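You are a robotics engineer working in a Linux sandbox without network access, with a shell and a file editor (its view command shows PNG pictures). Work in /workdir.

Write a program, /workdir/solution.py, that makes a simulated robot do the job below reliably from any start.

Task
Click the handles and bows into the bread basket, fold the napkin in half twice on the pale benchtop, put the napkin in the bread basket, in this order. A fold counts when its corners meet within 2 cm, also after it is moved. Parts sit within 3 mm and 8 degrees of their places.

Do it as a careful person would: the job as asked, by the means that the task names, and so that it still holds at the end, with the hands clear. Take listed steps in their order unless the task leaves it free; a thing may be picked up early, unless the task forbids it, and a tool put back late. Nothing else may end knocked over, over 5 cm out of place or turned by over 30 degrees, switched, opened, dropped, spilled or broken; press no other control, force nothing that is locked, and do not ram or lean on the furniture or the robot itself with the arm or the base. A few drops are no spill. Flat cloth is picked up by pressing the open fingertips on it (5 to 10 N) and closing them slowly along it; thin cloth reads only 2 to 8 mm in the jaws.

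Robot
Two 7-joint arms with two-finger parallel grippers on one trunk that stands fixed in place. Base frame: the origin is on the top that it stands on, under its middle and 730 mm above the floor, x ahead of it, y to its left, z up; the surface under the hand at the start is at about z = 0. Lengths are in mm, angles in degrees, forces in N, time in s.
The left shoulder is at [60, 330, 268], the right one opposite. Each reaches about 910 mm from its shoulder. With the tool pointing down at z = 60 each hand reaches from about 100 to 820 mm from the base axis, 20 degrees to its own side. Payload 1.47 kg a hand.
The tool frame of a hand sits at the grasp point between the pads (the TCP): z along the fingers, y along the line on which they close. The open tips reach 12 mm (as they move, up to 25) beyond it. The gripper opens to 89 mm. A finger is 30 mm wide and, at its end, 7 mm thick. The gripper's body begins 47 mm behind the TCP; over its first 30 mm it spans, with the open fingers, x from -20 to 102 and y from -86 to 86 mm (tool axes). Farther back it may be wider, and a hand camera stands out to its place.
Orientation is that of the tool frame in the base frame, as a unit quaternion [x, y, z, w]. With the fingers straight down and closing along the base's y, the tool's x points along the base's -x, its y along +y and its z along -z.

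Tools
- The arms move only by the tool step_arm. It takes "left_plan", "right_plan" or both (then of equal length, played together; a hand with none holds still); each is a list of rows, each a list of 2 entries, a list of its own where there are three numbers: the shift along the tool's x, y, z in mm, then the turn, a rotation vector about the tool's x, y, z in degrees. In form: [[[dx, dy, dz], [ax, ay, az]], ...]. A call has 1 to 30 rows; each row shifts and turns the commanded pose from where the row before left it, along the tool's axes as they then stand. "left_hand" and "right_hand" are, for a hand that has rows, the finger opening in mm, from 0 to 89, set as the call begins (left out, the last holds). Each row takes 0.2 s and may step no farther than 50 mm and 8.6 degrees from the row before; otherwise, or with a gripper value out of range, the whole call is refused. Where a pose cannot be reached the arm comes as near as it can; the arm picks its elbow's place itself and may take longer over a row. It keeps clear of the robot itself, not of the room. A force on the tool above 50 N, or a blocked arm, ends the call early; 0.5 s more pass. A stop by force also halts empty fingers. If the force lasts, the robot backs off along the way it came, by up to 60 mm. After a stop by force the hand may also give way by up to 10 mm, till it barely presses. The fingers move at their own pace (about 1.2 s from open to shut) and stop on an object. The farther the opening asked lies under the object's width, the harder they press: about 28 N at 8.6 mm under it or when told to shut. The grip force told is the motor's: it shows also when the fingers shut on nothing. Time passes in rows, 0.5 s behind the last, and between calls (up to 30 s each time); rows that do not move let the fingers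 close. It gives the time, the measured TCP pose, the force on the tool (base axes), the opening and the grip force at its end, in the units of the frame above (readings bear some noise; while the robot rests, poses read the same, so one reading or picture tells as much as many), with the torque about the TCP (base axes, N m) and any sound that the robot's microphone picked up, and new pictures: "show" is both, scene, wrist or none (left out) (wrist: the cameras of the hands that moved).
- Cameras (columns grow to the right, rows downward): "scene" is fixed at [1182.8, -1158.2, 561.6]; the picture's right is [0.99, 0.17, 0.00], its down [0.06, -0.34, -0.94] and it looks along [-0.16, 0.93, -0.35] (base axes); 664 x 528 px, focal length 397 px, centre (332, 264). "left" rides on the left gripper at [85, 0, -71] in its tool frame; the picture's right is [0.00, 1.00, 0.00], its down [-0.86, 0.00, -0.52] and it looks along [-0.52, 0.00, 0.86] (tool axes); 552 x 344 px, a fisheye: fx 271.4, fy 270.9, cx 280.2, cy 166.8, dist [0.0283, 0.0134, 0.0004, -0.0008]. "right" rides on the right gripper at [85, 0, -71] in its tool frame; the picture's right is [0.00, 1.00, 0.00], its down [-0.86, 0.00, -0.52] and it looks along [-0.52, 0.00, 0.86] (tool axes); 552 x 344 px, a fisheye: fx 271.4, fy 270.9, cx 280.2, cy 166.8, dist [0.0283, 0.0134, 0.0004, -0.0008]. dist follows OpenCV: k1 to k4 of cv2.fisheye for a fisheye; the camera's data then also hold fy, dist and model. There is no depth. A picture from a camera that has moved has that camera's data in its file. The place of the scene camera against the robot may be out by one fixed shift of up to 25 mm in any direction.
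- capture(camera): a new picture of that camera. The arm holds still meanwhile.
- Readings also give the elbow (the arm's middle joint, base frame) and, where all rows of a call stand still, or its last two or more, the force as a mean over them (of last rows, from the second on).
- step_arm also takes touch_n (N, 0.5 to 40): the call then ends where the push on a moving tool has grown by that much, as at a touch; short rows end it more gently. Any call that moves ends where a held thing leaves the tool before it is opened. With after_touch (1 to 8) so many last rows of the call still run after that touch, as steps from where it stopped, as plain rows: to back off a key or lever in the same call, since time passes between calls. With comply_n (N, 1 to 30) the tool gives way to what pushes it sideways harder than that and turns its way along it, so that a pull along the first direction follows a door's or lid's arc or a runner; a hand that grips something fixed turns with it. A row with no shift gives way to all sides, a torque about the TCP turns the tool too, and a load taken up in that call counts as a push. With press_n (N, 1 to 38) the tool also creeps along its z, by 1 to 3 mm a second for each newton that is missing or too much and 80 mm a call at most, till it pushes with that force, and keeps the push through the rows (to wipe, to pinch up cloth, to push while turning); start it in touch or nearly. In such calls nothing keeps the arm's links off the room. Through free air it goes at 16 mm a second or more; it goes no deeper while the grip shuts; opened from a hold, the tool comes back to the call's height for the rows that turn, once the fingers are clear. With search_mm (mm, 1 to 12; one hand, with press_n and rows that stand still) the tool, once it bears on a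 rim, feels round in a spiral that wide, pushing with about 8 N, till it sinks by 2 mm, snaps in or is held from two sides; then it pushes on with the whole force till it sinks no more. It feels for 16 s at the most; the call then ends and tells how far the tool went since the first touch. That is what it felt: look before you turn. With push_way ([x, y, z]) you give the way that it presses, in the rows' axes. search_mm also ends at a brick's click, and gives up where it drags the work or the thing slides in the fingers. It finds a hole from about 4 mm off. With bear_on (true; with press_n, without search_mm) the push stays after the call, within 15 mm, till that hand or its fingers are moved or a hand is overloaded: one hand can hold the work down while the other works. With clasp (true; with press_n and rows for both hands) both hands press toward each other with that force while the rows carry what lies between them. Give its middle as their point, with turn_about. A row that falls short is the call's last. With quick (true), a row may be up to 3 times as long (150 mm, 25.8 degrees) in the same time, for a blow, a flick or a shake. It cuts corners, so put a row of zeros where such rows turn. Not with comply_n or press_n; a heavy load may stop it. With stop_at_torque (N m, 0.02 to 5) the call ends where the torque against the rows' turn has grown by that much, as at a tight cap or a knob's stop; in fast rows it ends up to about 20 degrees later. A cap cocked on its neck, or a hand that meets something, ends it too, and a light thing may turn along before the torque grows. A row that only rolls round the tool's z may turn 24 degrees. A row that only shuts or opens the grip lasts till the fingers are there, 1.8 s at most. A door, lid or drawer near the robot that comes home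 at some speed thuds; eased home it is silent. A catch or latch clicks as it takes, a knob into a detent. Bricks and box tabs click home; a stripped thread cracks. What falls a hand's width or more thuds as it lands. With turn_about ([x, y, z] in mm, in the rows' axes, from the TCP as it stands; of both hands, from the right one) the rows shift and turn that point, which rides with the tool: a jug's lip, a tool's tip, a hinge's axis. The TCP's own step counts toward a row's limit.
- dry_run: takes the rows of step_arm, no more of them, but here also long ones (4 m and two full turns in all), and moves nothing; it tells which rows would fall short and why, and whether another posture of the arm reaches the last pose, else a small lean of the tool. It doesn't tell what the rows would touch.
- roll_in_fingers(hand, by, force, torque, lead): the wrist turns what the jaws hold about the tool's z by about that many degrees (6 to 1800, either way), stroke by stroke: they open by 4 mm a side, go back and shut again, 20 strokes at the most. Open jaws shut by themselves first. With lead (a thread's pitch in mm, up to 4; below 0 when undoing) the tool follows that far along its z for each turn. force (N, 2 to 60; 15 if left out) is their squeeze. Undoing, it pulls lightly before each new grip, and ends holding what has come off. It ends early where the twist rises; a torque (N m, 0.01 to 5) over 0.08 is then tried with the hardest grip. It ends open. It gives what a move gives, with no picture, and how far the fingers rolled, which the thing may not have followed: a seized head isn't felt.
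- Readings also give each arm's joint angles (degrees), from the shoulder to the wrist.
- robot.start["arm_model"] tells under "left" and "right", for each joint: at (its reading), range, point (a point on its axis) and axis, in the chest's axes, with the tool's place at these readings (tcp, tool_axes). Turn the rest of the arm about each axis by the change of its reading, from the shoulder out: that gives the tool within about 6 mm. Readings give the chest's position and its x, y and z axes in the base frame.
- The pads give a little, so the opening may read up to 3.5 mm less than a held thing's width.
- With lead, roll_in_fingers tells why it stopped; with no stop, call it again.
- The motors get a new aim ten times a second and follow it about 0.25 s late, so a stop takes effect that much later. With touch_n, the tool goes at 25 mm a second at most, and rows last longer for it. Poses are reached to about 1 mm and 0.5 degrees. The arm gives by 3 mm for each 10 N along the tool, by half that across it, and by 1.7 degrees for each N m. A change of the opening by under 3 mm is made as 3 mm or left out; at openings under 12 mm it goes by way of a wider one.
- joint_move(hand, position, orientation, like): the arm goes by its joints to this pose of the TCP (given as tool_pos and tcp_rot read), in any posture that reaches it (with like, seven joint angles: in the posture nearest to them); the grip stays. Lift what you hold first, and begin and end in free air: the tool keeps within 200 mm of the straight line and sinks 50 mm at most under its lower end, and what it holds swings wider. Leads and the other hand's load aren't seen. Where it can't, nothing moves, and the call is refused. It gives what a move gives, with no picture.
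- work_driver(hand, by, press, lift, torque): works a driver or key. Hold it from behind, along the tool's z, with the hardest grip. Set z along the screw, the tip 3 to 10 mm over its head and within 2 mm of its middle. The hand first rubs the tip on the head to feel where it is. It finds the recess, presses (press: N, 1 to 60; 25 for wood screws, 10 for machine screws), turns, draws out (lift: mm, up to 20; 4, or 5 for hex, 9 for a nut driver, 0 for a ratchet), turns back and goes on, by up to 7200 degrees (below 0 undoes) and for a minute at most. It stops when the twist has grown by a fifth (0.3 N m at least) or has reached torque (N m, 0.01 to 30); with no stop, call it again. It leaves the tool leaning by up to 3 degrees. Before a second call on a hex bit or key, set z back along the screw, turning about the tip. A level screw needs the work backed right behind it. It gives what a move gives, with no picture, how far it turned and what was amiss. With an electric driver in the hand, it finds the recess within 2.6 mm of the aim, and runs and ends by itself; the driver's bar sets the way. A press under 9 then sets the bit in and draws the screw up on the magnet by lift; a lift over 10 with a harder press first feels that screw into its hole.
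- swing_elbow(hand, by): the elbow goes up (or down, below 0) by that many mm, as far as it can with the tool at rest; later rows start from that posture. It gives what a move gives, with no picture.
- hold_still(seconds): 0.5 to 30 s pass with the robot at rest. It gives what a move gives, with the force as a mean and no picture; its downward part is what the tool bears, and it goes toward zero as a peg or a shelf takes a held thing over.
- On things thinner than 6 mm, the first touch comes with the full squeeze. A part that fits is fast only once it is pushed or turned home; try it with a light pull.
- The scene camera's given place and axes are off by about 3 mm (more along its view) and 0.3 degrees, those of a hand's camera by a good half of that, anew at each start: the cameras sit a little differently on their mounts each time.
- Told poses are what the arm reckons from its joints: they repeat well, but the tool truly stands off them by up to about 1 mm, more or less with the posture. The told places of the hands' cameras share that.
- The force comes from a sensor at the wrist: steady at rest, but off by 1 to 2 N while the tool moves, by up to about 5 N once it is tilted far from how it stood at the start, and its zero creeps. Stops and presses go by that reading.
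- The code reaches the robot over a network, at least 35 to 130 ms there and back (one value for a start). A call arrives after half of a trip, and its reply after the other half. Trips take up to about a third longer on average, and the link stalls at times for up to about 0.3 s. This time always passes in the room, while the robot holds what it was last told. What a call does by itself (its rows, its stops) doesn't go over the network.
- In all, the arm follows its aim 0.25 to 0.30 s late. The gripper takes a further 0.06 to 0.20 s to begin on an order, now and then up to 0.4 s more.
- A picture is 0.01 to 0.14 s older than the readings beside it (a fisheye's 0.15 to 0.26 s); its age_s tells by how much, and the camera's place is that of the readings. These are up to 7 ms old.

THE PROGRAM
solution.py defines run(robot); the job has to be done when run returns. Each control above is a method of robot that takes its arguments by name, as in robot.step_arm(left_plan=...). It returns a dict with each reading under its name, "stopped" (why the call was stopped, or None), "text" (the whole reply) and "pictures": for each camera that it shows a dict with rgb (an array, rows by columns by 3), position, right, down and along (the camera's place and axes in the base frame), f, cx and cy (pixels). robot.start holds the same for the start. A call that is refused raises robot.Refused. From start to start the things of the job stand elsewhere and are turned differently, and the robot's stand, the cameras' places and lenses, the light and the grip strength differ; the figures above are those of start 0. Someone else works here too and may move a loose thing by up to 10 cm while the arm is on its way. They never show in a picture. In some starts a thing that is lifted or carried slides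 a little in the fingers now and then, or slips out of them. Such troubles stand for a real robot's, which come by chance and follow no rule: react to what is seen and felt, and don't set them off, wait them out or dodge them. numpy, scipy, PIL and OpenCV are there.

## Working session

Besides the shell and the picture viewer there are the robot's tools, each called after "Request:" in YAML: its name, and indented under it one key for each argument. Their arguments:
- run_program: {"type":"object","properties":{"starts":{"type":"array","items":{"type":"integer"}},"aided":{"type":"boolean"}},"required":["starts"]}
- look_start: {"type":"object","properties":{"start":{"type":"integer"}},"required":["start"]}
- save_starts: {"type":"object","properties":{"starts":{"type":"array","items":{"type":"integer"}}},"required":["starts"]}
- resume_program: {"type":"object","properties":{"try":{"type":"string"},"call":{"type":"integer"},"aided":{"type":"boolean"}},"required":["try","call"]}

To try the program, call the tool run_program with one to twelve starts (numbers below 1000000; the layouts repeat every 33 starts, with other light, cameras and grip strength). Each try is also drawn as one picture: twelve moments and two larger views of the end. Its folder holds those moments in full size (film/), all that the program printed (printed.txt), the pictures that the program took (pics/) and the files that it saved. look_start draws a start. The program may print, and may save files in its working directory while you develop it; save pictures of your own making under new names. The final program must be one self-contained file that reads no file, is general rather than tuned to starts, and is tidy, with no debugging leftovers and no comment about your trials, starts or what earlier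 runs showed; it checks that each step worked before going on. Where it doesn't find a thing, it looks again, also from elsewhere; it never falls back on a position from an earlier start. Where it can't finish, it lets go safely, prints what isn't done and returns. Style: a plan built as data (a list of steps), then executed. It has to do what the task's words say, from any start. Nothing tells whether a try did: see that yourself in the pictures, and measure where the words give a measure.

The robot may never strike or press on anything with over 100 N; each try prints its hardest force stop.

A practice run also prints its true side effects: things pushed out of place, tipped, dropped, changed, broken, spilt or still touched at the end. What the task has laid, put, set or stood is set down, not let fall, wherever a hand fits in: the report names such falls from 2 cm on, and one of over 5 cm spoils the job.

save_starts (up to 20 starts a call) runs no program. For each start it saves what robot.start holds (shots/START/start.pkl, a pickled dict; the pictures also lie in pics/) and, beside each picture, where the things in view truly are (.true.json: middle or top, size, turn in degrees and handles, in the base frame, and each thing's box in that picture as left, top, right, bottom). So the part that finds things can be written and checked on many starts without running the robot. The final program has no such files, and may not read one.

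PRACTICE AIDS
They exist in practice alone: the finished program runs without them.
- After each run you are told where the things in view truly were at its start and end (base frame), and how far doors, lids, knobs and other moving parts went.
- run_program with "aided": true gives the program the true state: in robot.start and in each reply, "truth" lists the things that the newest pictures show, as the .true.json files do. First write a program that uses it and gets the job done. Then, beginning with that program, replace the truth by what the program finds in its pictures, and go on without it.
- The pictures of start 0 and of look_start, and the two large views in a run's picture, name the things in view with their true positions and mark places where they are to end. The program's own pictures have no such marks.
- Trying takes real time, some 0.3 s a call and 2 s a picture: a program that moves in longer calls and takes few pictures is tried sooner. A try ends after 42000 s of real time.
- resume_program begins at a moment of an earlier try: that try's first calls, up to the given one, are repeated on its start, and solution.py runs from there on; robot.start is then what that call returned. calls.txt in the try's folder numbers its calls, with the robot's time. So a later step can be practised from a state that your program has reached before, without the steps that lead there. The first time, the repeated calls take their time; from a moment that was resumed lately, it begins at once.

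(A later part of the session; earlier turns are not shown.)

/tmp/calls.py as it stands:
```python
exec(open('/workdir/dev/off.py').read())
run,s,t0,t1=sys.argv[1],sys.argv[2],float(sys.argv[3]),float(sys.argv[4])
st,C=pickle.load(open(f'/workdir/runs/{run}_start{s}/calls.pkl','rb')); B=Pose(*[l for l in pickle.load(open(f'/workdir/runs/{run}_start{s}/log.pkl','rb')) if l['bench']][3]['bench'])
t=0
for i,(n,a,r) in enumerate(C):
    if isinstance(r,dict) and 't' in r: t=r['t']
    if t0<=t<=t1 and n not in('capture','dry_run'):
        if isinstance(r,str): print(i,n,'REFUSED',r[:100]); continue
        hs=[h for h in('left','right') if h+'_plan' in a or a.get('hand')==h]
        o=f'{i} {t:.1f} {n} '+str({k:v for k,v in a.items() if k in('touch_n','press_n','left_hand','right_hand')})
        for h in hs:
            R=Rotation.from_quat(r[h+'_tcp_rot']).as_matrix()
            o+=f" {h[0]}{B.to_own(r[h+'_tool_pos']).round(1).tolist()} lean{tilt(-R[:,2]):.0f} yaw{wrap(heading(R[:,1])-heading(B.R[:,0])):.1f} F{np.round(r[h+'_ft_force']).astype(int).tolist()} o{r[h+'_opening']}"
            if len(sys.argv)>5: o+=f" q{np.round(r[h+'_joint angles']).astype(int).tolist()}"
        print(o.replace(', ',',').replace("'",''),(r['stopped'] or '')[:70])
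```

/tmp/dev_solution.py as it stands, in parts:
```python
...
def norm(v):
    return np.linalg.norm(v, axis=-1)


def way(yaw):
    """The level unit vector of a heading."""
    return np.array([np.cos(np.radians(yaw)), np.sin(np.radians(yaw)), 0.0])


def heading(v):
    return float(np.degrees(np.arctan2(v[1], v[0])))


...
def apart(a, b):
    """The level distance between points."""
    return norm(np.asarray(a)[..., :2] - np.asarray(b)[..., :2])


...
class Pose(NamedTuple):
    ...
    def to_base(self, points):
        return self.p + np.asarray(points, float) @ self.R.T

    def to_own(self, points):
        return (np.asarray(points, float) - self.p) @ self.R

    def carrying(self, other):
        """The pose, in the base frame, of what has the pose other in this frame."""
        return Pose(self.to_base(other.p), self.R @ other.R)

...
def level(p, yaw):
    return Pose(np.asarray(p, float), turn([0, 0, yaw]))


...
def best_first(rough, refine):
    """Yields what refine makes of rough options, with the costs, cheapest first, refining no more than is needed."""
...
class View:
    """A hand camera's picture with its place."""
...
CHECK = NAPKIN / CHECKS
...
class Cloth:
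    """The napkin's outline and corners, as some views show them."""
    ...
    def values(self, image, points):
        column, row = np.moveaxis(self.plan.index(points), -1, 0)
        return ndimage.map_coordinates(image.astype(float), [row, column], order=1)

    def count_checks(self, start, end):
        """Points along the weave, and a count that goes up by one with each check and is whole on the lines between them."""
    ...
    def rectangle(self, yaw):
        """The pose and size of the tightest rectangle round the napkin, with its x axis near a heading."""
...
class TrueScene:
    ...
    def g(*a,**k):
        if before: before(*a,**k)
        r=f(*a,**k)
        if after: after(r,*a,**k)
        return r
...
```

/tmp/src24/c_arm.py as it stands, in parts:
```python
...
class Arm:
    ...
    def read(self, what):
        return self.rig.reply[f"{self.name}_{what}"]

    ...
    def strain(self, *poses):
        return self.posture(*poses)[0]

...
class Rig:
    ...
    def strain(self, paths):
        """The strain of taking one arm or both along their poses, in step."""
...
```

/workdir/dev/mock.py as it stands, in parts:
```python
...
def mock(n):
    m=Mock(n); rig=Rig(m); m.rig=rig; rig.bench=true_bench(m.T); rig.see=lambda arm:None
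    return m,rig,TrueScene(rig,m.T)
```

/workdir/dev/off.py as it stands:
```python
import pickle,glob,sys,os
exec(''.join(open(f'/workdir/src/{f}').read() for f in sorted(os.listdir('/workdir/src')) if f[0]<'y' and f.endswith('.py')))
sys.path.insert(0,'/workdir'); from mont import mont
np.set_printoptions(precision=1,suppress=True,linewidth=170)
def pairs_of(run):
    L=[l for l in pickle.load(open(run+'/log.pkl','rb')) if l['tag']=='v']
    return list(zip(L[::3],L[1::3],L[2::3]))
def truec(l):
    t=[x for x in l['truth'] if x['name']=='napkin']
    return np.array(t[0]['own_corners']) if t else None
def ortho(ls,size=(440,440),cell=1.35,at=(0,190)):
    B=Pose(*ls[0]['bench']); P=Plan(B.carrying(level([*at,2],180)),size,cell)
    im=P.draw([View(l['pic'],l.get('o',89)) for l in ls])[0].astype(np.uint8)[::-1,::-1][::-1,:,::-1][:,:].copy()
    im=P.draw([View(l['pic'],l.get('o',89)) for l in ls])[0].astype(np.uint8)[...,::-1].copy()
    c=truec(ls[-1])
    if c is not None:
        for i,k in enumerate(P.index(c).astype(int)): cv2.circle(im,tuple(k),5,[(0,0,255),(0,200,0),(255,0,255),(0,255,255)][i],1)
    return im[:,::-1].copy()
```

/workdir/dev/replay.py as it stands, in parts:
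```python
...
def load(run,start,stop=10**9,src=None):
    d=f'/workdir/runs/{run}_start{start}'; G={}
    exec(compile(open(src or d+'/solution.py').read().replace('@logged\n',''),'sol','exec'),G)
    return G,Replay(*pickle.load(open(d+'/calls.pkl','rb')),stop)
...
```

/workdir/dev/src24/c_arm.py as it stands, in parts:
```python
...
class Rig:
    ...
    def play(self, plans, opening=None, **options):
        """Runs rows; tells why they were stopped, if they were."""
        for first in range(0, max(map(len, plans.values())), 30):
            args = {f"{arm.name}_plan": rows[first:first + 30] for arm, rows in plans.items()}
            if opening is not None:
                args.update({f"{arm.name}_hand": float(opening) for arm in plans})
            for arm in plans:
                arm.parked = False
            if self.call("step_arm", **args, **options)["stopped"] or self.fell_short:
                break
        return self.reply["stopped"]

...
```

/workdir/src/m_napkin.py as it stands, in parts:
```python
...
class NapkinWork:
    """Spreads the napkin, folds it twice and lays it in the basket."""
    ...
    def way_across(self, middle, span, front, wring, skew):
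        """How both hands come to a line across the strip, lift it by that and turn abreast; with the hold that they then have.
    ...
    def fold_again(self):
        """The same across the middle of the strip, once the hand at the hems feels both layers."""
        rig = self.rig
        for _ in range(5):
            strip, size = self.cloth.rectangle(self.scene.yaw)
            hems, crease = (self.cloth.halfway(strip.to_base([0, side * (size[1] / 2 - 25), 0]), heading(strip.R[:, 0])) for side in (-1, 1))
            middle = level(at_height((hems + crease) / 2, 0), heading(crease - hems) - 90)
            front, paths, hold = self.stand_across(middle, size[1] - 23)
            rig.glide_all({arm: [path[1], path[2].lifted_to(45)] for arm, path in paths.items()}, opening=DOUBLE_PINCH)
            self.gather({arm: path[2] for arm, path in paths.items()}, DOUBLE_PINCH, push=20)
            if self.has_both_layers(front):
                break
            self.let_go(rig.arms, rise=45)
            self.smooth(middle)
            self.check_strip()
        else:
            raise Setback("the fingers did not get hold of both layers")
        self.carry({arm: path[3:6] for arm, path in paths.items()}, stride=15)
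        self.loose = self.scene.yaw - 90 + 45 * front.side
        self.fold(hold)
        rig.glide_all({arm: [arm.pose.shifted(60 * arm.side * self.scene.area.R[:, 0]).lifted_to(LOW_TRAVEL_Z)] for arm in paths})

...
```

```bash
cd /workdir && python3 /tmp/calls.py 129 151 380 400 | cut -c1-200 | sed 's/step_arm //; s/ F\[[^]]*\]//g' | head -6; cut -c1-220 dev/mocknap.py; python3 - <<'E'
import pickle
st,C=pickle.load(open('/workdir/runs/129_start151/calls.pkl','rb'))
print([(i,n,(r if isinstance(r,str) else r['text'])[:200] if n=='dry_run' or isinstance(r,str) else r.get('t')) for i,(n,a,r) in enumerate(C) if 220<i<232])
E
```

```text
222 381.9 joint_move {} r[-74.5,223.5,236.3] lean18 yaw-120.1 o0.0 
223 382.9 {right_hand: 0.0} r[-74.3,223.1,236.3] lean18 yaw-120.1 o0.0 
225 384.6 {right_hand: 0.0} r[-133.3,118.7,235.3] lean18 yaw-119.8 o0.0 
226 385.5 {} r[-133.4,118.4,236.9] lean18 yaw-119.8 o0.0 
228 391.6 joint_move {} r[-1107.4,260.5,279.8] lean0 yaw110.0 o0.0 
229 395.6 joint_move {} r[17.1,216.6,326.5] lean18 yaw-120.1 o0.0 
import sys,time
exec(open('/workdir/dev/mock.py').read())
class Fake:
    def __init__(s,pose,size): s.pose,s.size=pose,np.array(size,float); s.middle=pose.p; s.cover=s.size.prod()/NAPKIN**2
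    def rectangle(s,yaw):
        k=round(wrap(yaw-heading(s.pose.R[:,0]))/90); return level(s.pose.p,heading(s.pose.R[:,0])+90*k),(s.size[::-1] if k%2 else s.size)
    def halfway(s,p,yaw): q=s.pose.to_own(p); return s.pose.to_base([0,q[1],0])
    def centre_line_end(s,a,b): return a.p+22*unit(b.p-a.p)+153*s.pose.R[:,1]
    def pinch_near(s,p): return Pinch(p,heading(s.pose.R[:,0]))
def stage(name,f,m):
    t=time.process_time(); t0=m.s['t']
    try: f(); r='ok'
    except Setback as e: r='SETBACK '+str(e)
    print(f'  {name} {r} c{time.process_time()-t:.0f} s{m.s["t"]-t0:.0f}',end='')
for n in map(int,sys.argv[1:]):
    m,rig,scene=mock(n); B=rig.bench; N=NapkinWork(scene); rig.flip_cost=6; print('layout',n,end='')
    tp=N.take_pair; N.take_pair=lambda *a,**k:(h:=tp(*a,**k),print(' [hold',round(h.span),list(h.facings.values()),end=']'))[0]
    sq=B.carrying(level([0,160,0],0)); N.cloth=Fake(sq,(306,306))
    N.hem=tuple(Corner(sq.to_base([x,-153,0]),scene.yaw+a,0,1) for x,a in((153,135),(-153,45)))
    stage('hem',lambda:N.hang_by_hem(N.hem),m)
    stage('fold1',N.fold_once,m)
    strip=N.cloth=Fake(B.carrying(level([8,98,0],0)),(316,160))
    stage('unfold1',lambda:N.hang_by_hem(N.loose_corners()),m)
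    sa=N.stand_across; N.stand_across=lambda *a:(r:=sa(*a),print(' [front',r[0].name,list(r[2].facings.values()),'%.1f'%rig.strain(r[1]),end=']'))[0]
    tries=iter((0,1)); N.has_both_layers=lambda f:next(tries); N.check_strip=lambda:None
    stage('fold2',N.fold_again,m); loose=N.loose; print(' loose',round(wrap(loose-scene.yaw)),end='')
    N.cloth=Fake(B.carrying(level([0,98,0],0)),(160,160))
    stage('unfold2',lambda:N.peel(N.loose_corners()),m)
    N.look=lambda *a:None; N.loose=loose
    stage('basket',N.put_in_basket,m); print([a.name for a in rig.arms if not a.parked],end='')
    N.cloth=Fake(scene.basket,(160,160))
    stage('dangle',lambda:(N.dangle([]),N.put_down()),m); print()
[(221, 'capture', None), (222, 'joint_move', 381.9), (223, 'step_arm', 382.9), (224, 'capture', None), (225, 'step_arm', 384.6), (226, 'step_arm', 385.5), (227, 'capture', None), (228, 'joint_move', 391.6), (229, 'joint_move', 395.6), (230, 'step_arm', 396.6), (231, 'step_arm', 397.6)]
```

```bash
cd /workdir && cat > /tmp/fz.py <<'E'
import sys,time
exec(open('/workdir/dev/mock.py').read())
for n in map(int,sys.argv[1:]):
    m,rig,scene=mock(n); B=rig.bench; N=NapkinWork(scene); rig.flip_cost=6; print('layout',n)
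    for u in(-15,8,28):
      for a in(-6,-3,0,3,6):
        middle=B.carrying(level([u,100,0],a)); t=time.process_time()
        def ways(o):
            paths,hold=N.way_across(middle,135,*o); return [(rig.strain(paths),o)]
        options=[(w/15+abs(s)/2,(f,w,s)) for f,w,s in itertools.product(rig.arms,(0,30,45,60,75,90),(0,7,-7,15,-15))]
        r=next(best_first(options,ways),None); print(f'{u},{a}:',r and '%.0f %s%d,%d'%(r[0],r[1][0].name[0],*r[1][1:]),end=' | ')
      print()
E
(timeout 500 python3 /tmp/fz.py 19 20 > /tmp/o1 &  timeout 500 python3 /tmp/fz.py 0 14 4 > /tmp/o2; wait); cat /tmp/o1 /tmp/o2; sed -n 1,148p src/c_arm.py | grep -n -A22 "def balls"
```

```text
layout 19
-15,-6: 12 l45,0 | -15,-3: 11 l45,0 | -15,0: 11 l45,0 | -15,3: 11 l45,0 | -15,6: 11 l45,0 | 
8,-6: None | 8,-3: 12 l45,0 | 8,0: 11 l45,0 | 8,3: 11 l45,0 | 8,6: 11 l45,0 | 
28,-6: None | 28,-3: None | 28,0: 13 l45,0 | 28,3: 12 l45,0 | 28,6: 11 l45,0 | 
layout 20
-15,-6: 11 r45,0 | -15,-3: 11 r60,0 | -15,0: 11 r60,0 | -15,3: 11 r60,0 | -15,6: 11 r60,0 | 
8,-6: 11 r75,0 | 8,-3: 11 r60,0 | 8,0: 11 r60,0 | 8,3: 11 r60,0 | 8,6: 11 r60,0 | 
28,-6: 11 r75,0 | 28,-3: 11 r75,0 | 28,0: 11 r60,0 | 28,3: 11 r60,0 | 28,6: 11 r60,0 | 
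layout 0
-15,-6: 10 l0,7 | -15,-3: 7 l0,0 | -15,0: 6 l0,0 | -15,3: 6 l0,0 | -15,6: 6 l0,0 | 
8,-6: 10 l0,7 | 8,-3: 10 l0,7 | 8,0: 6 l0,0 | 8,3: 6 l0,0 | 8,6: 6 l0,0 | 
28,-6: 14 l0,15 | 28,-3: 10 l0,7 | 28,0: 10 l0,7 | 28,3: 6 l0,0 | 28,6: 6 l0,0 | 
layout 14
-15,-6: 12 r60,0 | -15,-3: 12 r45,0 | -15,0: 12 r45,0 | -15,3: 12 r45,0 | -15,6: 13 r45,0 | 
8,-6: 12 r60,0 | 8,-3: 12 r60,0 | 8,0: 12 r45,0 | 8,3: 12 r45,0 | 8,6: 12 r45,0 | 
28,-6: 12 r60,0 | 28,-3: 12 r60,0 | 28,0: 12 r45,0 | 28,3: 12 r45,0 | 28,6: 12 r45,0 | 
layout 4
-15,-6: 11 r75,0 | -15,-3: 11 r75,0 | -15,0: 11 r75,0 | -15,3: 11 r60,0 | -15,6: 11 r60,0 | 
8,-6: 11 r75,0 | 8,-3: 11 r75,0 | 8,0: 11 r75,0 | 8,3: 11 r60,0 | 8,6: 11 r60,0 | 
28,-6: 11 r75,0 | 28,-3: 11 r75,0 | 28,0: 11 r75,0 | 28,3: 11 r75,0 | 28,6: 11 r60,0 | 
115:    def balls(self, q):
116-        """Balls that stand for the arm, from its foot to its hand."""
117-        tool, points, _ = self.chain(q)
118-        shoulder, elbow, wrist = points[1], points[3], points[4]
119-        centres = [self.base + 40 * UP, self.base + 150 * UP, shoulder, (shoulder + elbow) / 2, elbow,
120-                   (2 * elbow + wrist) / 3, (elbow + 2 * wrist) / 3, wrist, points[6], *tool.to_base(HAND[:, :3])]
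121-        return np.c_[centres, [78, 78, 100, 125, 110, 55, 55, 55, 55, *HAND[:, 3]]]
122-
123-    def solve(self, pose, q):
124-        """The joint angles that lead from q to a pose; None where it is out of reach that way."""
125-        low, high = self.limits[:, 0] + 0.1, self.limits[:, 1] - 0.1
126-        low[3] = 0.72
127-        for _ in range(20):
128-            tool, points, axes = self.chain(q)
129-            error = np.r_[pose.p - tool.p, 200 * cv2.Rodrigues(pose.R @ tool.R.T)[0].ravel()]
130-            if np.abs(error).max() < 1:
131-                return q
132-            ease = np.array([1, 1, 0.3, 1, 1, 1, 1])
133-            for _ in range(2):
134-                J = np.vstack([np.cross(axes, tool.p - points).T, 200 * axes.T]) * ease
135-                step = ease * (J.T @ np.linalg.solve(J @ J.T + 100 * np.eye(6), error))
136-                ease = ease * ~((q <= low) & (step < 0) | (q >= high) & (step > 0))
137-            q = np.clip(q + step / max(1, np.abs(step).max() / 0.6), low, high)
```

```bash
cd /workdir && sed -i 's/path\[2\].lifted_to(45)\] for arm, path in paths.items()}, opening=DOUBLE_PINCH)/path[2].lifted_to(45)] for arm, path in paths.items()}, stride=15, opening=DOUBLE_PINCH)/' src/m_napkin.py && cat > /tmp/seq.py <<'E'
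import re,glob,sys
A=dict(draw_out='O',draw_aside='A',dangle='D',hang_by_hem='H',hang_by_pair='P',hang_on='N',put_down='',peel='L',hang_by_side='S',smooth='s')
for f in sorted(sum([glob.glob(f'/workdir/runs/{r}_start*/log.txt') for r in sys.argv[1:]],[])):
    o='';cov='';t0=None
    for l in open(f):
        if m:=re.search(r'NAP t(\d+).*area (\S+)',l): t=int(m[1]); t0=t0 or t; cov=str(min(9,int(float(m[2])*10)))
        if m:=re.search(r'== (\w+)',l): o+=(cov+A[m[1]])*bool(A[m[1]]) if m[1] not in('smooth','hang_by_side') else A[m[1]]
        if t0 and l.startswith('done'): o+={'spr':f'[{t-t0}]','fol':'F','lay':'B'}[l[6:9]]
        if t0 and l.startswith('setback'): o+={'spr':'!','fol':'f ','lay':'b '}[l[9:12]]
    if t0: print(f.split('/')[-2].replace('_start','/'),o,f'..{t-t0}')
E
python3 /tmp/seq.py 11? 12?
```

```text
116/101 [79]FFB!!!!!!!!!!!! ..424
116/103 ![602]Ff  ..686
116/104 ![500]FFB ..694
116/106 [167]FFB!!!!!!!!!!!! ..500
116/113 [242]Ff !! ..715
116/117 !! ..720
116/118 !! ..707
116/119 !! ..673
116/129 !!!!!!!!!!!! ..551
116/142 [140]FFB!!!!!!!!!!!! ..473
116/149 [156]FFB!!!!!!!!!!!! ..505
116/99 !! ..670
118/121 2P8H9P8P8P8P8P! ..677
118/131 2O3O!!!!!!!! ..63
118/136 2O2N4D2P4N5N8P8H8H!9P ..675
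118/146 3O2N7O7H[247]Ff 5D3P6N8H9P ..677
118/162 2O2N8O8H[256]FFB ..462
119/108 3P!3D2P6N3D2O2D1O!1D1D1O!1D1D1O1N5N4O ..1062
119/112 2O2N6N9H[225]Ff 3D2O2D2P3D1P2D2O2N!3D2P3D ..1072
119/113 1O2D2P5P7P9H[510]Ff 2D2O2P4N5N4D2O! ..1075
119/116 3P7P6P7P6D2O!2D2D1O1N3D2O1N7H[942]FF ..1069
119/117 2O2N8H[185]FFB ..382
119/118 2P5N7D!2D2O1N2D2O2N5N3D1O!1D1D1O2N ..1055
119/119 3P9H[169]Ff 2D2P2D1P3D2P2D1O2N!3D1P5N ..1064
119/122 2O2N8A8H[217]Ff 2D2O2N4N8H8P8H8H9H8H!9H ..1081
119/125 2O2P8A8H[285]Ff 2D2P2D2O!2P4N8D3O3N4D ..1078
119/129 2O2P7P6N4D2O1N5N5N!!6P7P9H9H[961]F ..1040
119/132 3O3N4N7A6H[269]Ff 2D2O2N4N4N8H[750]Ff 2D2O ..1078
119/136 2O2N6N9H[246]Ff 2D2O2P!4P7P9H[862]FFB ..1055
121/112 2O2N5N8P9H[306]f 8H[408]f 9H[511]f 8H[612]f 8H[707]f 8H[812]f 8H[915]f 8H[1013]f 8H[1113]f 8H[1211]f 8H8H[1380] ..1380
121/125 2O1N6N9H[229]Fsf 5H[465]Ff 2L9P7A8H7P7A8PS9H[1201]FFb 2D ..1410
121/129 2O2N6N9H[225]Fsf 1D!2O2N!!!6P3N6P4N3N5D3N!6O5N ..1401
121/136 2O2N6N9H8H[291]Fssssf 5D!2P2D2N7A8H[1167]Fs ..1438
121/146 3O2N7A7H[233]Ff 2L9P4N8H[719]Fsf 1D3N3N!9P9H[1430] ..1430
121/149 3P7A7H[196]Fsssf !1O!2D2N3N4N6N4N3N9H[1017]f 5H[1182]Ff 2D3N ..1434
121/150 2O2N5N6P8A8P8A8P4N!3D3N3O!3D3N7H8H[1003]Fsssf  ..1384
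121/152 3P6N5N8A8H[316]Fsf !!2P5N2D2N2D3N6N6N7A!7P5N6N ..1427
121/155 2O2N3N3N7A7P8A8P9H![582]Ff 5H[759]Ff 5H[926]Fsf 5H2O2P2D3N ..1401
121/158 2O2N6N3P6N8P8H8H[551]Fsf 5H8H[852]Fsf 5H5O4N6N4N6N8H[1366] ..1366
121/160 3O5P6N8H8A8P9H8PS!8A8P8A8P8A8PS8A9P!9H[1356]F ..1426
121/163 2O2N8A8H[237]Ff 3L8H[536]Ff 5H[690]Ff 2L4P3N6O7P7A7H[1324]F ..1393
127/101 3P8P8A8H7PS7A7P3N!3D2P4N4N7H[862]FFb 2D3N7A6P7P8A! ..1421
127/104 2O2N6N7A8P9P8P!2D2O!1D2P!4O3N5N8A8P8A8H8PS7P!5D3N7A ..1454
127/105 2O2P5N3O3N5N3N7P!9H8H[641]Fsssf 2L3P5N8A7P9H8H[1409]F ..1476
127/106 2P5N7A7P9H!2D3N6N6N2N3O!1D1N6N4N7P7P8H8PS!6D3N ..1443
127/108 3P7H[267]Ff 3L9P9P9H[740]Ff 2L4P3N5N9H[1200]Ff 2L2O2N ..1449
127/109 2P!2P2D3N4N6A6O4P4N!7A7P7A8H[924]FFb 2D3N5N8H[1356]FF ..1480
127/112 2O2N4N4N8H8H[343]f 5H[511]f 5H9H9H[822]f 5H8H[1067]f 5H[1228]f 5H[1399]F ..1471
127/113 3O2N8H[195]Ff 2L8H[532]Fsf 2L5O2N3N4O2N3N3N7A7P!7P ..1464
127/116 3P7H[158]f 5H[329]FsFb 2D2N2D2N4N3N8H[976]FFb 2D2O3N6N7H ..1427
127/119 3P9P9H[254]FFb 2D3N5N8A8H[763]FsFb 2D!3P3O!3P3N2N ..1467
127/160 3P4N!!!!!!!!!!!!!!!!!! ..96
127/169 2O2N6N9H[223]Fsf !3P3N3N7A7P8H[911]FFb 2D3N8A8P8P ..1470
129/101 3P6A6P7A7P6N ..421
129/113 3O2N8H[180]FsF ..404
129/116 3P9H[147]Fsssf  ..470
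129/118 2P6N6N3N2D3N2D ..444
129/119 3P9H8H[236]FF ..377
129/121 2P7H[167]Ff  ..305
129/128 2P6N6N5N4N9H8H[432] ..432
129/131 2P7A!8P8A9P9H ..408
129/136 2O2N3N5N3N4N2D3N3N ..448
129/151 2P8H[177]Fsf 5H[400]Fs ..524
129/152 3P9H8H[236]f 5H5P ..439
129/162 2O2N6N8A8P7P ..441
```

```bash
cd /workdir && cat > /tmp/std.py <<'E'
exec(open('/workdir/dev/off.py').read())
D=[]
for f in sorted(glob.glob('/workdir/runs/12[1-9]_*/log.pkl')):
    L=pickle.load(open(f,'rb')); G=None
    for l in L:
        t=[x for x in l.get('truth') or [] if x['name']=='napkin']
        if not t or not l.get('bench') or l.get('o',89)>1.2: continue
        t=t[0]; c=np.array(t['own_corners']); g=np.sort(norm(c[:,None]-c),1)
        if g[:,1].max()>45 or g[:,2].min()<285 or t['top_z']>35 or c[:,2].min()<-1: continue
        v=View(l['pic'],0)
        if not 290<norm(v.eye.p-t['centre'])<385: continue
        if G is None or np.abs(G['c']-c).max()>2.5: G=dict(name=f.split('/')[-2],t=l['t'],c=c,cen=np.array(t['centre']),bench=l['bench'],pics=[]); D.append(G)
        if len(G['pics'])<4: G['pics'].append((l['pic'],l.get('mount')))
pickle.dump(D,open('/workdir/strips.pkl','wb')); print(len(D))
E
python3 /tmp/std.py; cat > /tmp/st2.py <<'E'
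exec(open('/workdir/dev/off.py').read())
R=[];W=[]
for d in pickle.load(open('/workdir/strips.pkl','rb')):
    if len(d['pics'])<2: continue
    B=Pose(*d['bench']); V=[View(p,0,*([Pose(*m)] if m else [])) for p,m in d['pics']]; C=Cloth(V,B.carrying(level([10,95,0],0))); f,size=C.rectangle(heading(B.R[:,0]))
    if len(C.cut) or size[0]>335: continue
    def n(point,yaw):
        line=point+np.outer(np.arange(-200,200,.5),way(yaw)); e=line[C.values(C.mask,line)>0.5][[0,-1]]; p,k=C.count_checks(*e); return (k[-1]-k[0])*CHECK,apart(*e)
    c=f.to_own(d['c']); c=c[np.argsort(c[:,0])]; du=(c[1,0]-c[0,0]+c[3,0]-c[2,0])/2; y=heading(f.R[:,0])
    a,la=n(f.to_base([0,-size[1]/2+22,0]),y); b,lb=n(f.to_base([0,size[1]/2-22,0]),y); R.append((du,a-306,a-b))
    for s,k in((-1,c[:2]),(1,c[2:])): W.append((abs(k[0,1]-k[1,1]),n(f.to_base([s*(size[0]/2-25),0,0]),y+90)[1]))
print(' '.join('%.0f:%.0f,%.0f'%r for r in sorted(R))); print(np.corrcoef(np.array(R).T)[0]*100); print(' '.join('%.0f:%.0f'%r for r in sorted(W)))
E
python3 /tmp/st2.py
```

```text
42
3:3,-0 3:3,1 5:4,2 5:6,13 5:5,2 6:7,6 6:8,8 6:4,2 7:4,-1 9:7,4
[100.   60.   18.1]
0:159 0:156 1:158 1:163 1:152 1:156 1:159 2:156 2:160 2:156 2:159 2:156 2:154 2:155 2:155 3:154 12:158 12:156 14:156 23:165
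```

```bash
cd /workdir && python3 - <<'E'
exec(open('/workdir/dev/off.py').read())
for f in sorted(glob.glob('runs/12[79]_*/log.pkl')):
    L=pickle.load(open(f,'rb')); last={}; o=[]
    for l in L:
        if not l['bench']: continue
        B=Pose(*l['bench'])
        for t in l['truth']:
            if t['name'] in('bread basket','handle board') and 'centre' in t:
                p=B.to_own(t['centre'])[:2]
                if t['name'] in last and norm(last[t['name']][0]-p)>4: o.append((t['name'][:5],round(last[t['name']][1]),round(l['t']),(p-last[t['name']][0]).round().astype(int).tolist()))
                last[t['name']]=p,l['t']
    if o: print(f[5:17],o)
E
python3 /tmp/calls.py 127 116 1195 1245 | sed 's/step_arm //' | cut -c1-170
```

```text
127_start105 [('handl', 782, 808, [12, 12])]
127_start116 [('bread', 1688, 1701, [82, 5])]
746 1195.7 joint_move {} l[358.2,314.5,330.5] lean3 yaw-120.1 F[0,-1,0] o0.0 
747 1196.7 {left_hand: 0.0} l[358.2,314.5,330.5] lean3 yaw-120.1 F[0,-1,0] o0.0 
749 1198.2 {left_hand: 0.0} l[308.1,227.4,329.8] lean3 yaw-119.6 F[0,0,0] o0.0 
751 1199.6 {left_hand: 0.0} l[256.7,141.5,330.2] lean3 yaw-120.1 F[0,0,0] o0.0 
753 1203.9 joint_move {} l[309.9,193.2,189.9] lean0 yaw-163.0 F[0,0,0] o0.0 
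755 1205.5 {left_hand: 32.0} l[309.8,194.8,59.7] lean0 yaw-163.0 F[0,0,0] o32.0 
756 1206.5 {} l[308.9,193.5,59.7] lean0 yaw-163.0 F[0,0,0] o32.0 
757 1207.3 {left_hand: 32.0} l[308.9,193.6,59.8] lean0 yaw-163.0 F[0,0,0] o32.0 
758 1209.0 {touch_n: 4} l[309.4,193.1,40.8] lean0 yaw-163.0 F[0,-1,0] o32.0 stopped in row 6 (left hand): the force on the tool changed by as much
759 1210.4 {press_n: 7} l[309.6,192.5,32.8] lean0 yaw-163.0 F[-2,-1,9] o32.4 
760 1216.2 {left_hand: 0.0,press_n: 7} l[311.0,192.5,32.4] lean0 yaw-162.7 F[0,0,7] o2.4 
761 1217.1 {} l[308.9,193.0,37.9] lean0 yaw-162.7 F[0,0,0] o2.4 
762 1223.7 {} l[49.9,148.8,350.6] lean0 yaw-163.0 F[0,0,0] o2.4 
763 1230.3 {} l[96.7,230.5,146.9] lean4 yaw-163.0 F[0,0,0] o2.4 
764 1232.5 {} l[96.1,298.7,47.1] lean30 yaw-165.5 F[0,0,0] o2.4 
765 1236.0 joint_move {} r[-62.8,270.8,326.8] lean18 yaw-90.0 F[0,0,0] o0.0 
766 1237.0 {right_hand: 0.0} r[-64.2,269.1,326.0] lean18 yaw-90.0 F[0,0,0] o0.0 
767 1238.0 {} r[-63.4,270.1,326.1] lean18 yaw-90.0 F[0,0,0] o0.0 
769 1239.5 {right_hand: 0.0} r[-63.8,169.4,326.1] lean18 yaw-90.0 F[0,0,0] o0.0 
771 1241.1 {right_hand: 0.0} r[-63.5,70.2,325.9] lean18 yaw-90.0 F[0,0,0] o0.0 
```

```bash
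cd /workdir; ls src; wc -l src/*; cat mk.sh; cat dev/g8.py
```

```text
a_head.py
b_geom.py
c_arm.py
d_view.py
e_napsee.py
f_things.py
g_bow.py
h_scene.py
k_parts.py
m_napkin.py
x_steps.py
z_run.py
    14 src/a_head.py
   113 src/b_geom.py
   423 src/c_arm.py
   105 src/d_view.py
   176 src/e_napsee.py
    86 src/f_things.py
   153 src/g_bow.py
   231 src/h_scene.py
   456 src/k_parts.py
   642 src/m_napkin.py
    48 src/x_steps.py
     8 src/z_run.py
  2455 total
#!/bin/bash
# dev build: /tmp/dev_solution.py = flat (for mocks); solution.py = real program + dev code that runs only when aided/resumed (or FORCE=1)
cd /workdir; cat src/[a-y]_*.py "$@" > solution.py; python3 -m py_compile solution.py
python3 dev/undef.py | grep -v -E "UNDEFINED N_|DUPLICATE (BENCH_EDGES|LOOP)|SHADOWED"; cp solution.py /tmp/dev_solution.py
python3 - "$@" <<'P'
import sys,glob,os
real=''.join(open(f).read() for f in sorted(glob.glob('src/*.py')))
dev=''.join(open(f).read() for f in sys.argv[1:])
if dev: real+=f'''

DEV={dev!r}
plain_run=run
def run(robot):
    if {not os.environ.get("FORCE")} and "truth" not in robot.start and robot.start.get("t",1)<0.5: return plain_run(robot)
    exec(compile(DEV,"dev","exec"),globals()); return globals()["run"](robot)
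'''
open('solution.py','w').write(real)
P
python3 -m py_compile solution.py
def truegap(rig):
    for l in LOG[::-1][:6]:
        t=find(l['truth'],'napkin')
        if t: return max(gaps(np.array(t[0]['own_corners'])))
    return -1
@logged
def run(robot):
    global N_
    import traceback
    rig=Rig(robot); sc=Scene(rig); W=PartsWork(sc); N=N_=NapkinWork(sc); napkin_log(N); plan=make_plan(sc,W,N); LIMIT[0]=1000
    try: execute(rig,plan[:6]); report(sc)
    except TimeoutError: print('PARTS TIMEOUT'); W.let_go()
    TAG[0]='v'; t0=rig.reply['t']; LIMIT[0]=t0+END; print('NAPKIN',t0,ints(rig.bench.to_own([a.base for a in rig.arms]+[sc.area.p,sc.basket.p])))
    spread,f1,f2,basket=plan[6:]; OUT['checks']=[]
    def checked(name,check):
        n=len(LOG)
        try: check(); ok=True
        except Setback as e: print('  check:',e); ok=False
        m=len(LOG); TAG[0]='corner'
        with contextlib.suppress(Setback,IndexError): rig.look(N.loose_corners()[0].p+30*way(N.loose+180),215,in_a_row(-50,50))
        TAG[0]='v'; g=truegap(rig); print('  '+name,g,ok,'t%.0f n%d'%(rig.reply['t'],len(LOG)))
        OUT['checks'].append(dict(name=name,gap=g,ok=ok,loose=N.loose,yaw=sc.yaw,basket=tuple(sc.basket),wide=LOG[n:m],close=LOG[m:])); return g
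    def check2():
        if checked('FOLD2',N.check_square)>19: raise Setback('again')
    def check3(): checked('BASKET',N.check_in_basket); raise Setback('again')
    def traced(step):
        def work():
            try: step.work()
            except (ValueError,IndexError): traceback.print_exc(file=sys.stdout); raise
        return step._replace(work=work)
    print('LEFT',[s.goal for s in execute(rig,[traced(s) for s in(spread,f1,f2._replace(check=check2),basket._replace(check=check3))])])
END=1500
```

```bash
cd /workdir; cat src/x_steps.py src/z_run.py; cat dev/dbg.py | head -120
```

```text
# ---------------------------------------------------------------- the plan

PATIENCE = 6000      # the time after which no step is tried anew


class Step(NamedTuple):
    goal: str
    work: Callable        # does the step
    check: Callable       # raises Setback if the result isn't right
    recover: Callable     # frees the hands after a setback
    tries: int
    back: int = 0         # how many steps to go back after a setback


def make_plan(scene, parts, napkin):
    return [
        Step("find the things on the bench", scene.survey, scene.check_found, parts.let_go, tries=3),
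        *[Step(f"click in the {seat.name}", functools.partial(parts.click_in, seat),
               functools.partial(parts.check_clicked, seat), parts.recover, tries=16) for seat in SEATS],
        Step("spread the napkin", napkin.spread, napkin.check_spread, napkin.put_down, tries=30),
        Step("fold the napkin in half", napkin.fold_once, napkin.check_strip, napkin.put_down, tries=15, back=1),
        Step("fold it in half again", napkin.fold_again, napkin.check_square, napkin.put_down, tries=15, back=2),
        Step("lay it in the basket", napkin.put_in_basket, napkin.check_in_basket, napkin.put_down, tries=8, back=3),
    ]


def execute(rig, plan):
    """Works through the steps; gives those that remain undone."""
    index, setbacks = 0, [0] * len(plan)
    while index < len(plan):
        step = plan[index]
        rig.begin_try(again=setbacks[index] > 0)
        try:
            step.work()
            step.check()
            print(f"done: {step.goal}")
            index += 1
        except (Setback, ValueError, IndexError) as setback:      # the last two where a picture shows nothing of use
            print(f"setback ({step.goal}): {setback}")
            with contextlib.suppress(Setback):
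                step.recover()
            setbacks[index] += 1
            if setbacks[index] >= step.tries or rig.reply["t"] > PATIENCE:
                break
            index -= step.back
    return plan[index:]


def run(robot):
    scene = Scene(Rig(robot))
    parts, napkin = PartsWork(scene), NapkinWork(scene)
    undone = execute(scene.rig, make_plan(scene, parts, napkin))
    if undone:
        with contextlib.suppress(Setback):
            parts.let_go()
        print("not done: " + "; ".join(step.goal for step in undone))
# ---- dev helpers
import pickle, time
np.set_printoptions(precision=1,suppress=True,linewidth=170)
def extra(l):
    return [x[:200] for x in l['text'].split('\n') if not x.startswith(('left_','right_','t:','chest')) and 'joints allow' not in x and 'stops so far' not in x]
def say(arm,tag=''):
    l=arm.rig.reply
    print(tag,arm.name[0],'t',l['t'],'p',arm.pose.p,'F',arm.force,'o',arm.opening,'g',arm.read('gripper_force'),extra(l) or '')
def true_bench(truth):
    t=[t for t in truth if t['name']=='pale benchtop'][0]
    f=level(t['top'],t['yaw']); return level(f.to_base([0,-400,0]),t['yaw'])
def find(truth,name): return [t for t in truth if t['name']==name]
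def true_basket(truth):
    t=[t for t in truth if t['name']=='bread basket' and 'centre' in t][0]
    return level(at_height(t['centre'],0),t['yaw'])
def nap(rig,cam='scene',tag='',quiet=False):
    for c in [cam,'scene','right','left']:
        T=rig.robot.capture(camera=c)['truth']; t=find(T,'napkin')
        if t: break
    t=t[0]; c=np.array(t['own_corners'])
    if not quiet: print('  NAP',tag,rig.bench.to_own(c).round().astype(int).tolist(),'open',t['lies_open'],'top',t['top_z'],'sides',norm(c-np.roll(c,-1,0)).round().astype(int).tolist())
    return c
def lookdown(rig,target,h=430,arms=None,alone=True):
    best=None
    for arm in arms or rig.arms:
        for y in range(0,360,30):
            R=pointing(y,-31); c=np.array([target[0],target[1],h])+way(y)*h*0.25
            P=Pose(c-R@[85,0,-71],R); s=arm.strain(P)
            if best is None or s<best[0]: best=(s,arm,P)
    rig.travel(best[1],best[2],alone=alone); return best[1]
MODEL={'left': {'at': [27.25, 6.54, 11.41, 88.71, -1.3, 84.89, -141.3], 'range': [[-175.0, 175.0], [-116.0, 118.0], [-175.0, 175.0], [-3.0, 181.0], [-175.0, 175.0], [-95.0, 178.0], [-175.0, 175.0]], 'point': [[60.0, 330.0, 0.0], [60.0, 330.0, 0.0], [89.7, 314.7, 291.1], [130.4, 282.1, 285.3], [403.1, 65.8, 331.9], [403.1, 65.8, 331.9], [462.4, 18.3, 234.9]], 'axis': [[0.0, 0.0, -1.0], [0.4579, 0.889, 0.0], [-0.1012, 0.0521, -0.9935], [0.6235, 0.7815, -0.0225], [-0.7773, 0.6227, 0.0892], [0.6252, 0.7804, 0.0], [0.0001, -0.0001, 1.0]], 'slides': [False, False, False, False, False, False, False], 'tcp': [462.4, 18.3, 85.1], 'tool_axes': [[-1.0, 0.0, 0.0001], [0.0, 1.0, 0.0001], [-0.0001, 0.0001, -1.0]]}, 'right': {'at': [-62.59, -25.86, 42.03, 118.72, 17.11, 81.45, 153.72], 'range': [[-175.0, 175.0], [-116.0, 118.0], [-175.0, 175.0], [-3.0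, 181.0], [-175.0, 175.0], [-95.0, 178.0], [-175.0, 175.0]], 'point': [[60.0, -330.0, 0.0], [60.0, -330.0, 0.0], [1.2, -216.5, 263.7], [48.5, -231.5, 280.7], [372.5, -365.2, 303.2], [372.5, -365.2, 303.2], [440.7, -398.8, 206.2]], 'axis': [[0.0, 0.0, 1.0], [0.8878, 0.4603, 0.0], [-0.2008, 0.3873, 0.8998], [0.3821, 0.8767, -0.2921], [0.8876, -0.4362, -0.1482], [0.4409, 0.8975, -0.0011], [0.0, -0.0012, -1.0]], 'slides': [False, False, False, False, False, False, False], 'tcp': [440.7, -399.0, 56.4], 'tool_axes': [[-1.0, -0.0021, 0.0], [-0.0021, 1.0, -0.0012], [0.0, -0.0012, -1.0]]}}
def resumed(robot,bench=None):
    robot.start.setdefault('arm_model',MODEL)
    if 'left_tool_pos' not in robot.start:
        r=robot.hold_still(seconds=0.5); r.pop('pictures',None); robot.start.update(r)
    rig=Rig(robot)
    T=sum([robot.capture(camera=c)['truth'] for c in ('scene','left','right')],[]) if bench is None else None
    rig.bench=true_bench(T) if bench is None else level(level(bench[:2]+[0],bench[2]).to_base([0,-400,0]),bench[2])
    return rig
LOG=[]
def hook(rig):
    cap=rig.robot.capture
    def see(arm):
        r=cap(camera=arm.name); rig.truth=r.get('truth'); rig.pic=r['pictures'][arm.name]; return View(rig.pic)
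    rig.see=see
def keep(rig,tag,**kw):
    LOG.append(dict(tag=tag,pic=rig.pic,truth=rig.truth,t=rig.reply['t'],bench=tuple(rig.bench),**kw)); pickle.dump(LOG,open('log.pkl','wb'))
def tc(rig,tag=None):
    t=find(rig.truth,'napkin')[0]; c=np.array(t['own_corners'])
    if tag: print('  NAP',tag,rig.bench.to_own(c).round().astype(int).tolist(),t['lies_open'],'top',t['top_z'],'sides',norm(c-np.roll(c,-1,0)).round().astype(int).tolist())
    return c
_call=Rig.call; QUIET=False
def _loud(self,control,**a):
    r=_call(self,control,**a)
    if r['stopped'] and not (a.get('touch_n') and 'as was asked' in str(r['stopped'])) and 'it sank and bears' not in str(r['stopped']) and not (QUIET and 'left the tool' in r['stopped']): print('   !!',control,r['t'],r['stopped'][:150])
    return r
Rig.call=_loud
def guarded(fn):
    def run(robot):
        try: fn(robot)
        except Exception as e:
            import traceback; print('EXC',repr(e)[:200],[(f.name,f.lineno) for f in traceback.extract_tb(e.__traceback__)[1:]])
    return run
def cs(rig,tag,cam='left'):
    for c in (cam,'scene'):
        r=rig.robot.capture(camera=c); t=find(r['truth'],'napkin')
        if t: break
    c=rig.bench.to_own(np.array(t[0]['own_corners']))
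    print(f'  {tag:8s}',str(c.round().astype(int).tolist()).replace(' ',''),'tips',[str(rig.bench.to_own(a.pose.to_base([0,0,25])).round().astype(int).tolist()).replace(' ','')+f'o{a.opening}' for a in rig.arms if not a.parked])
    return c
```

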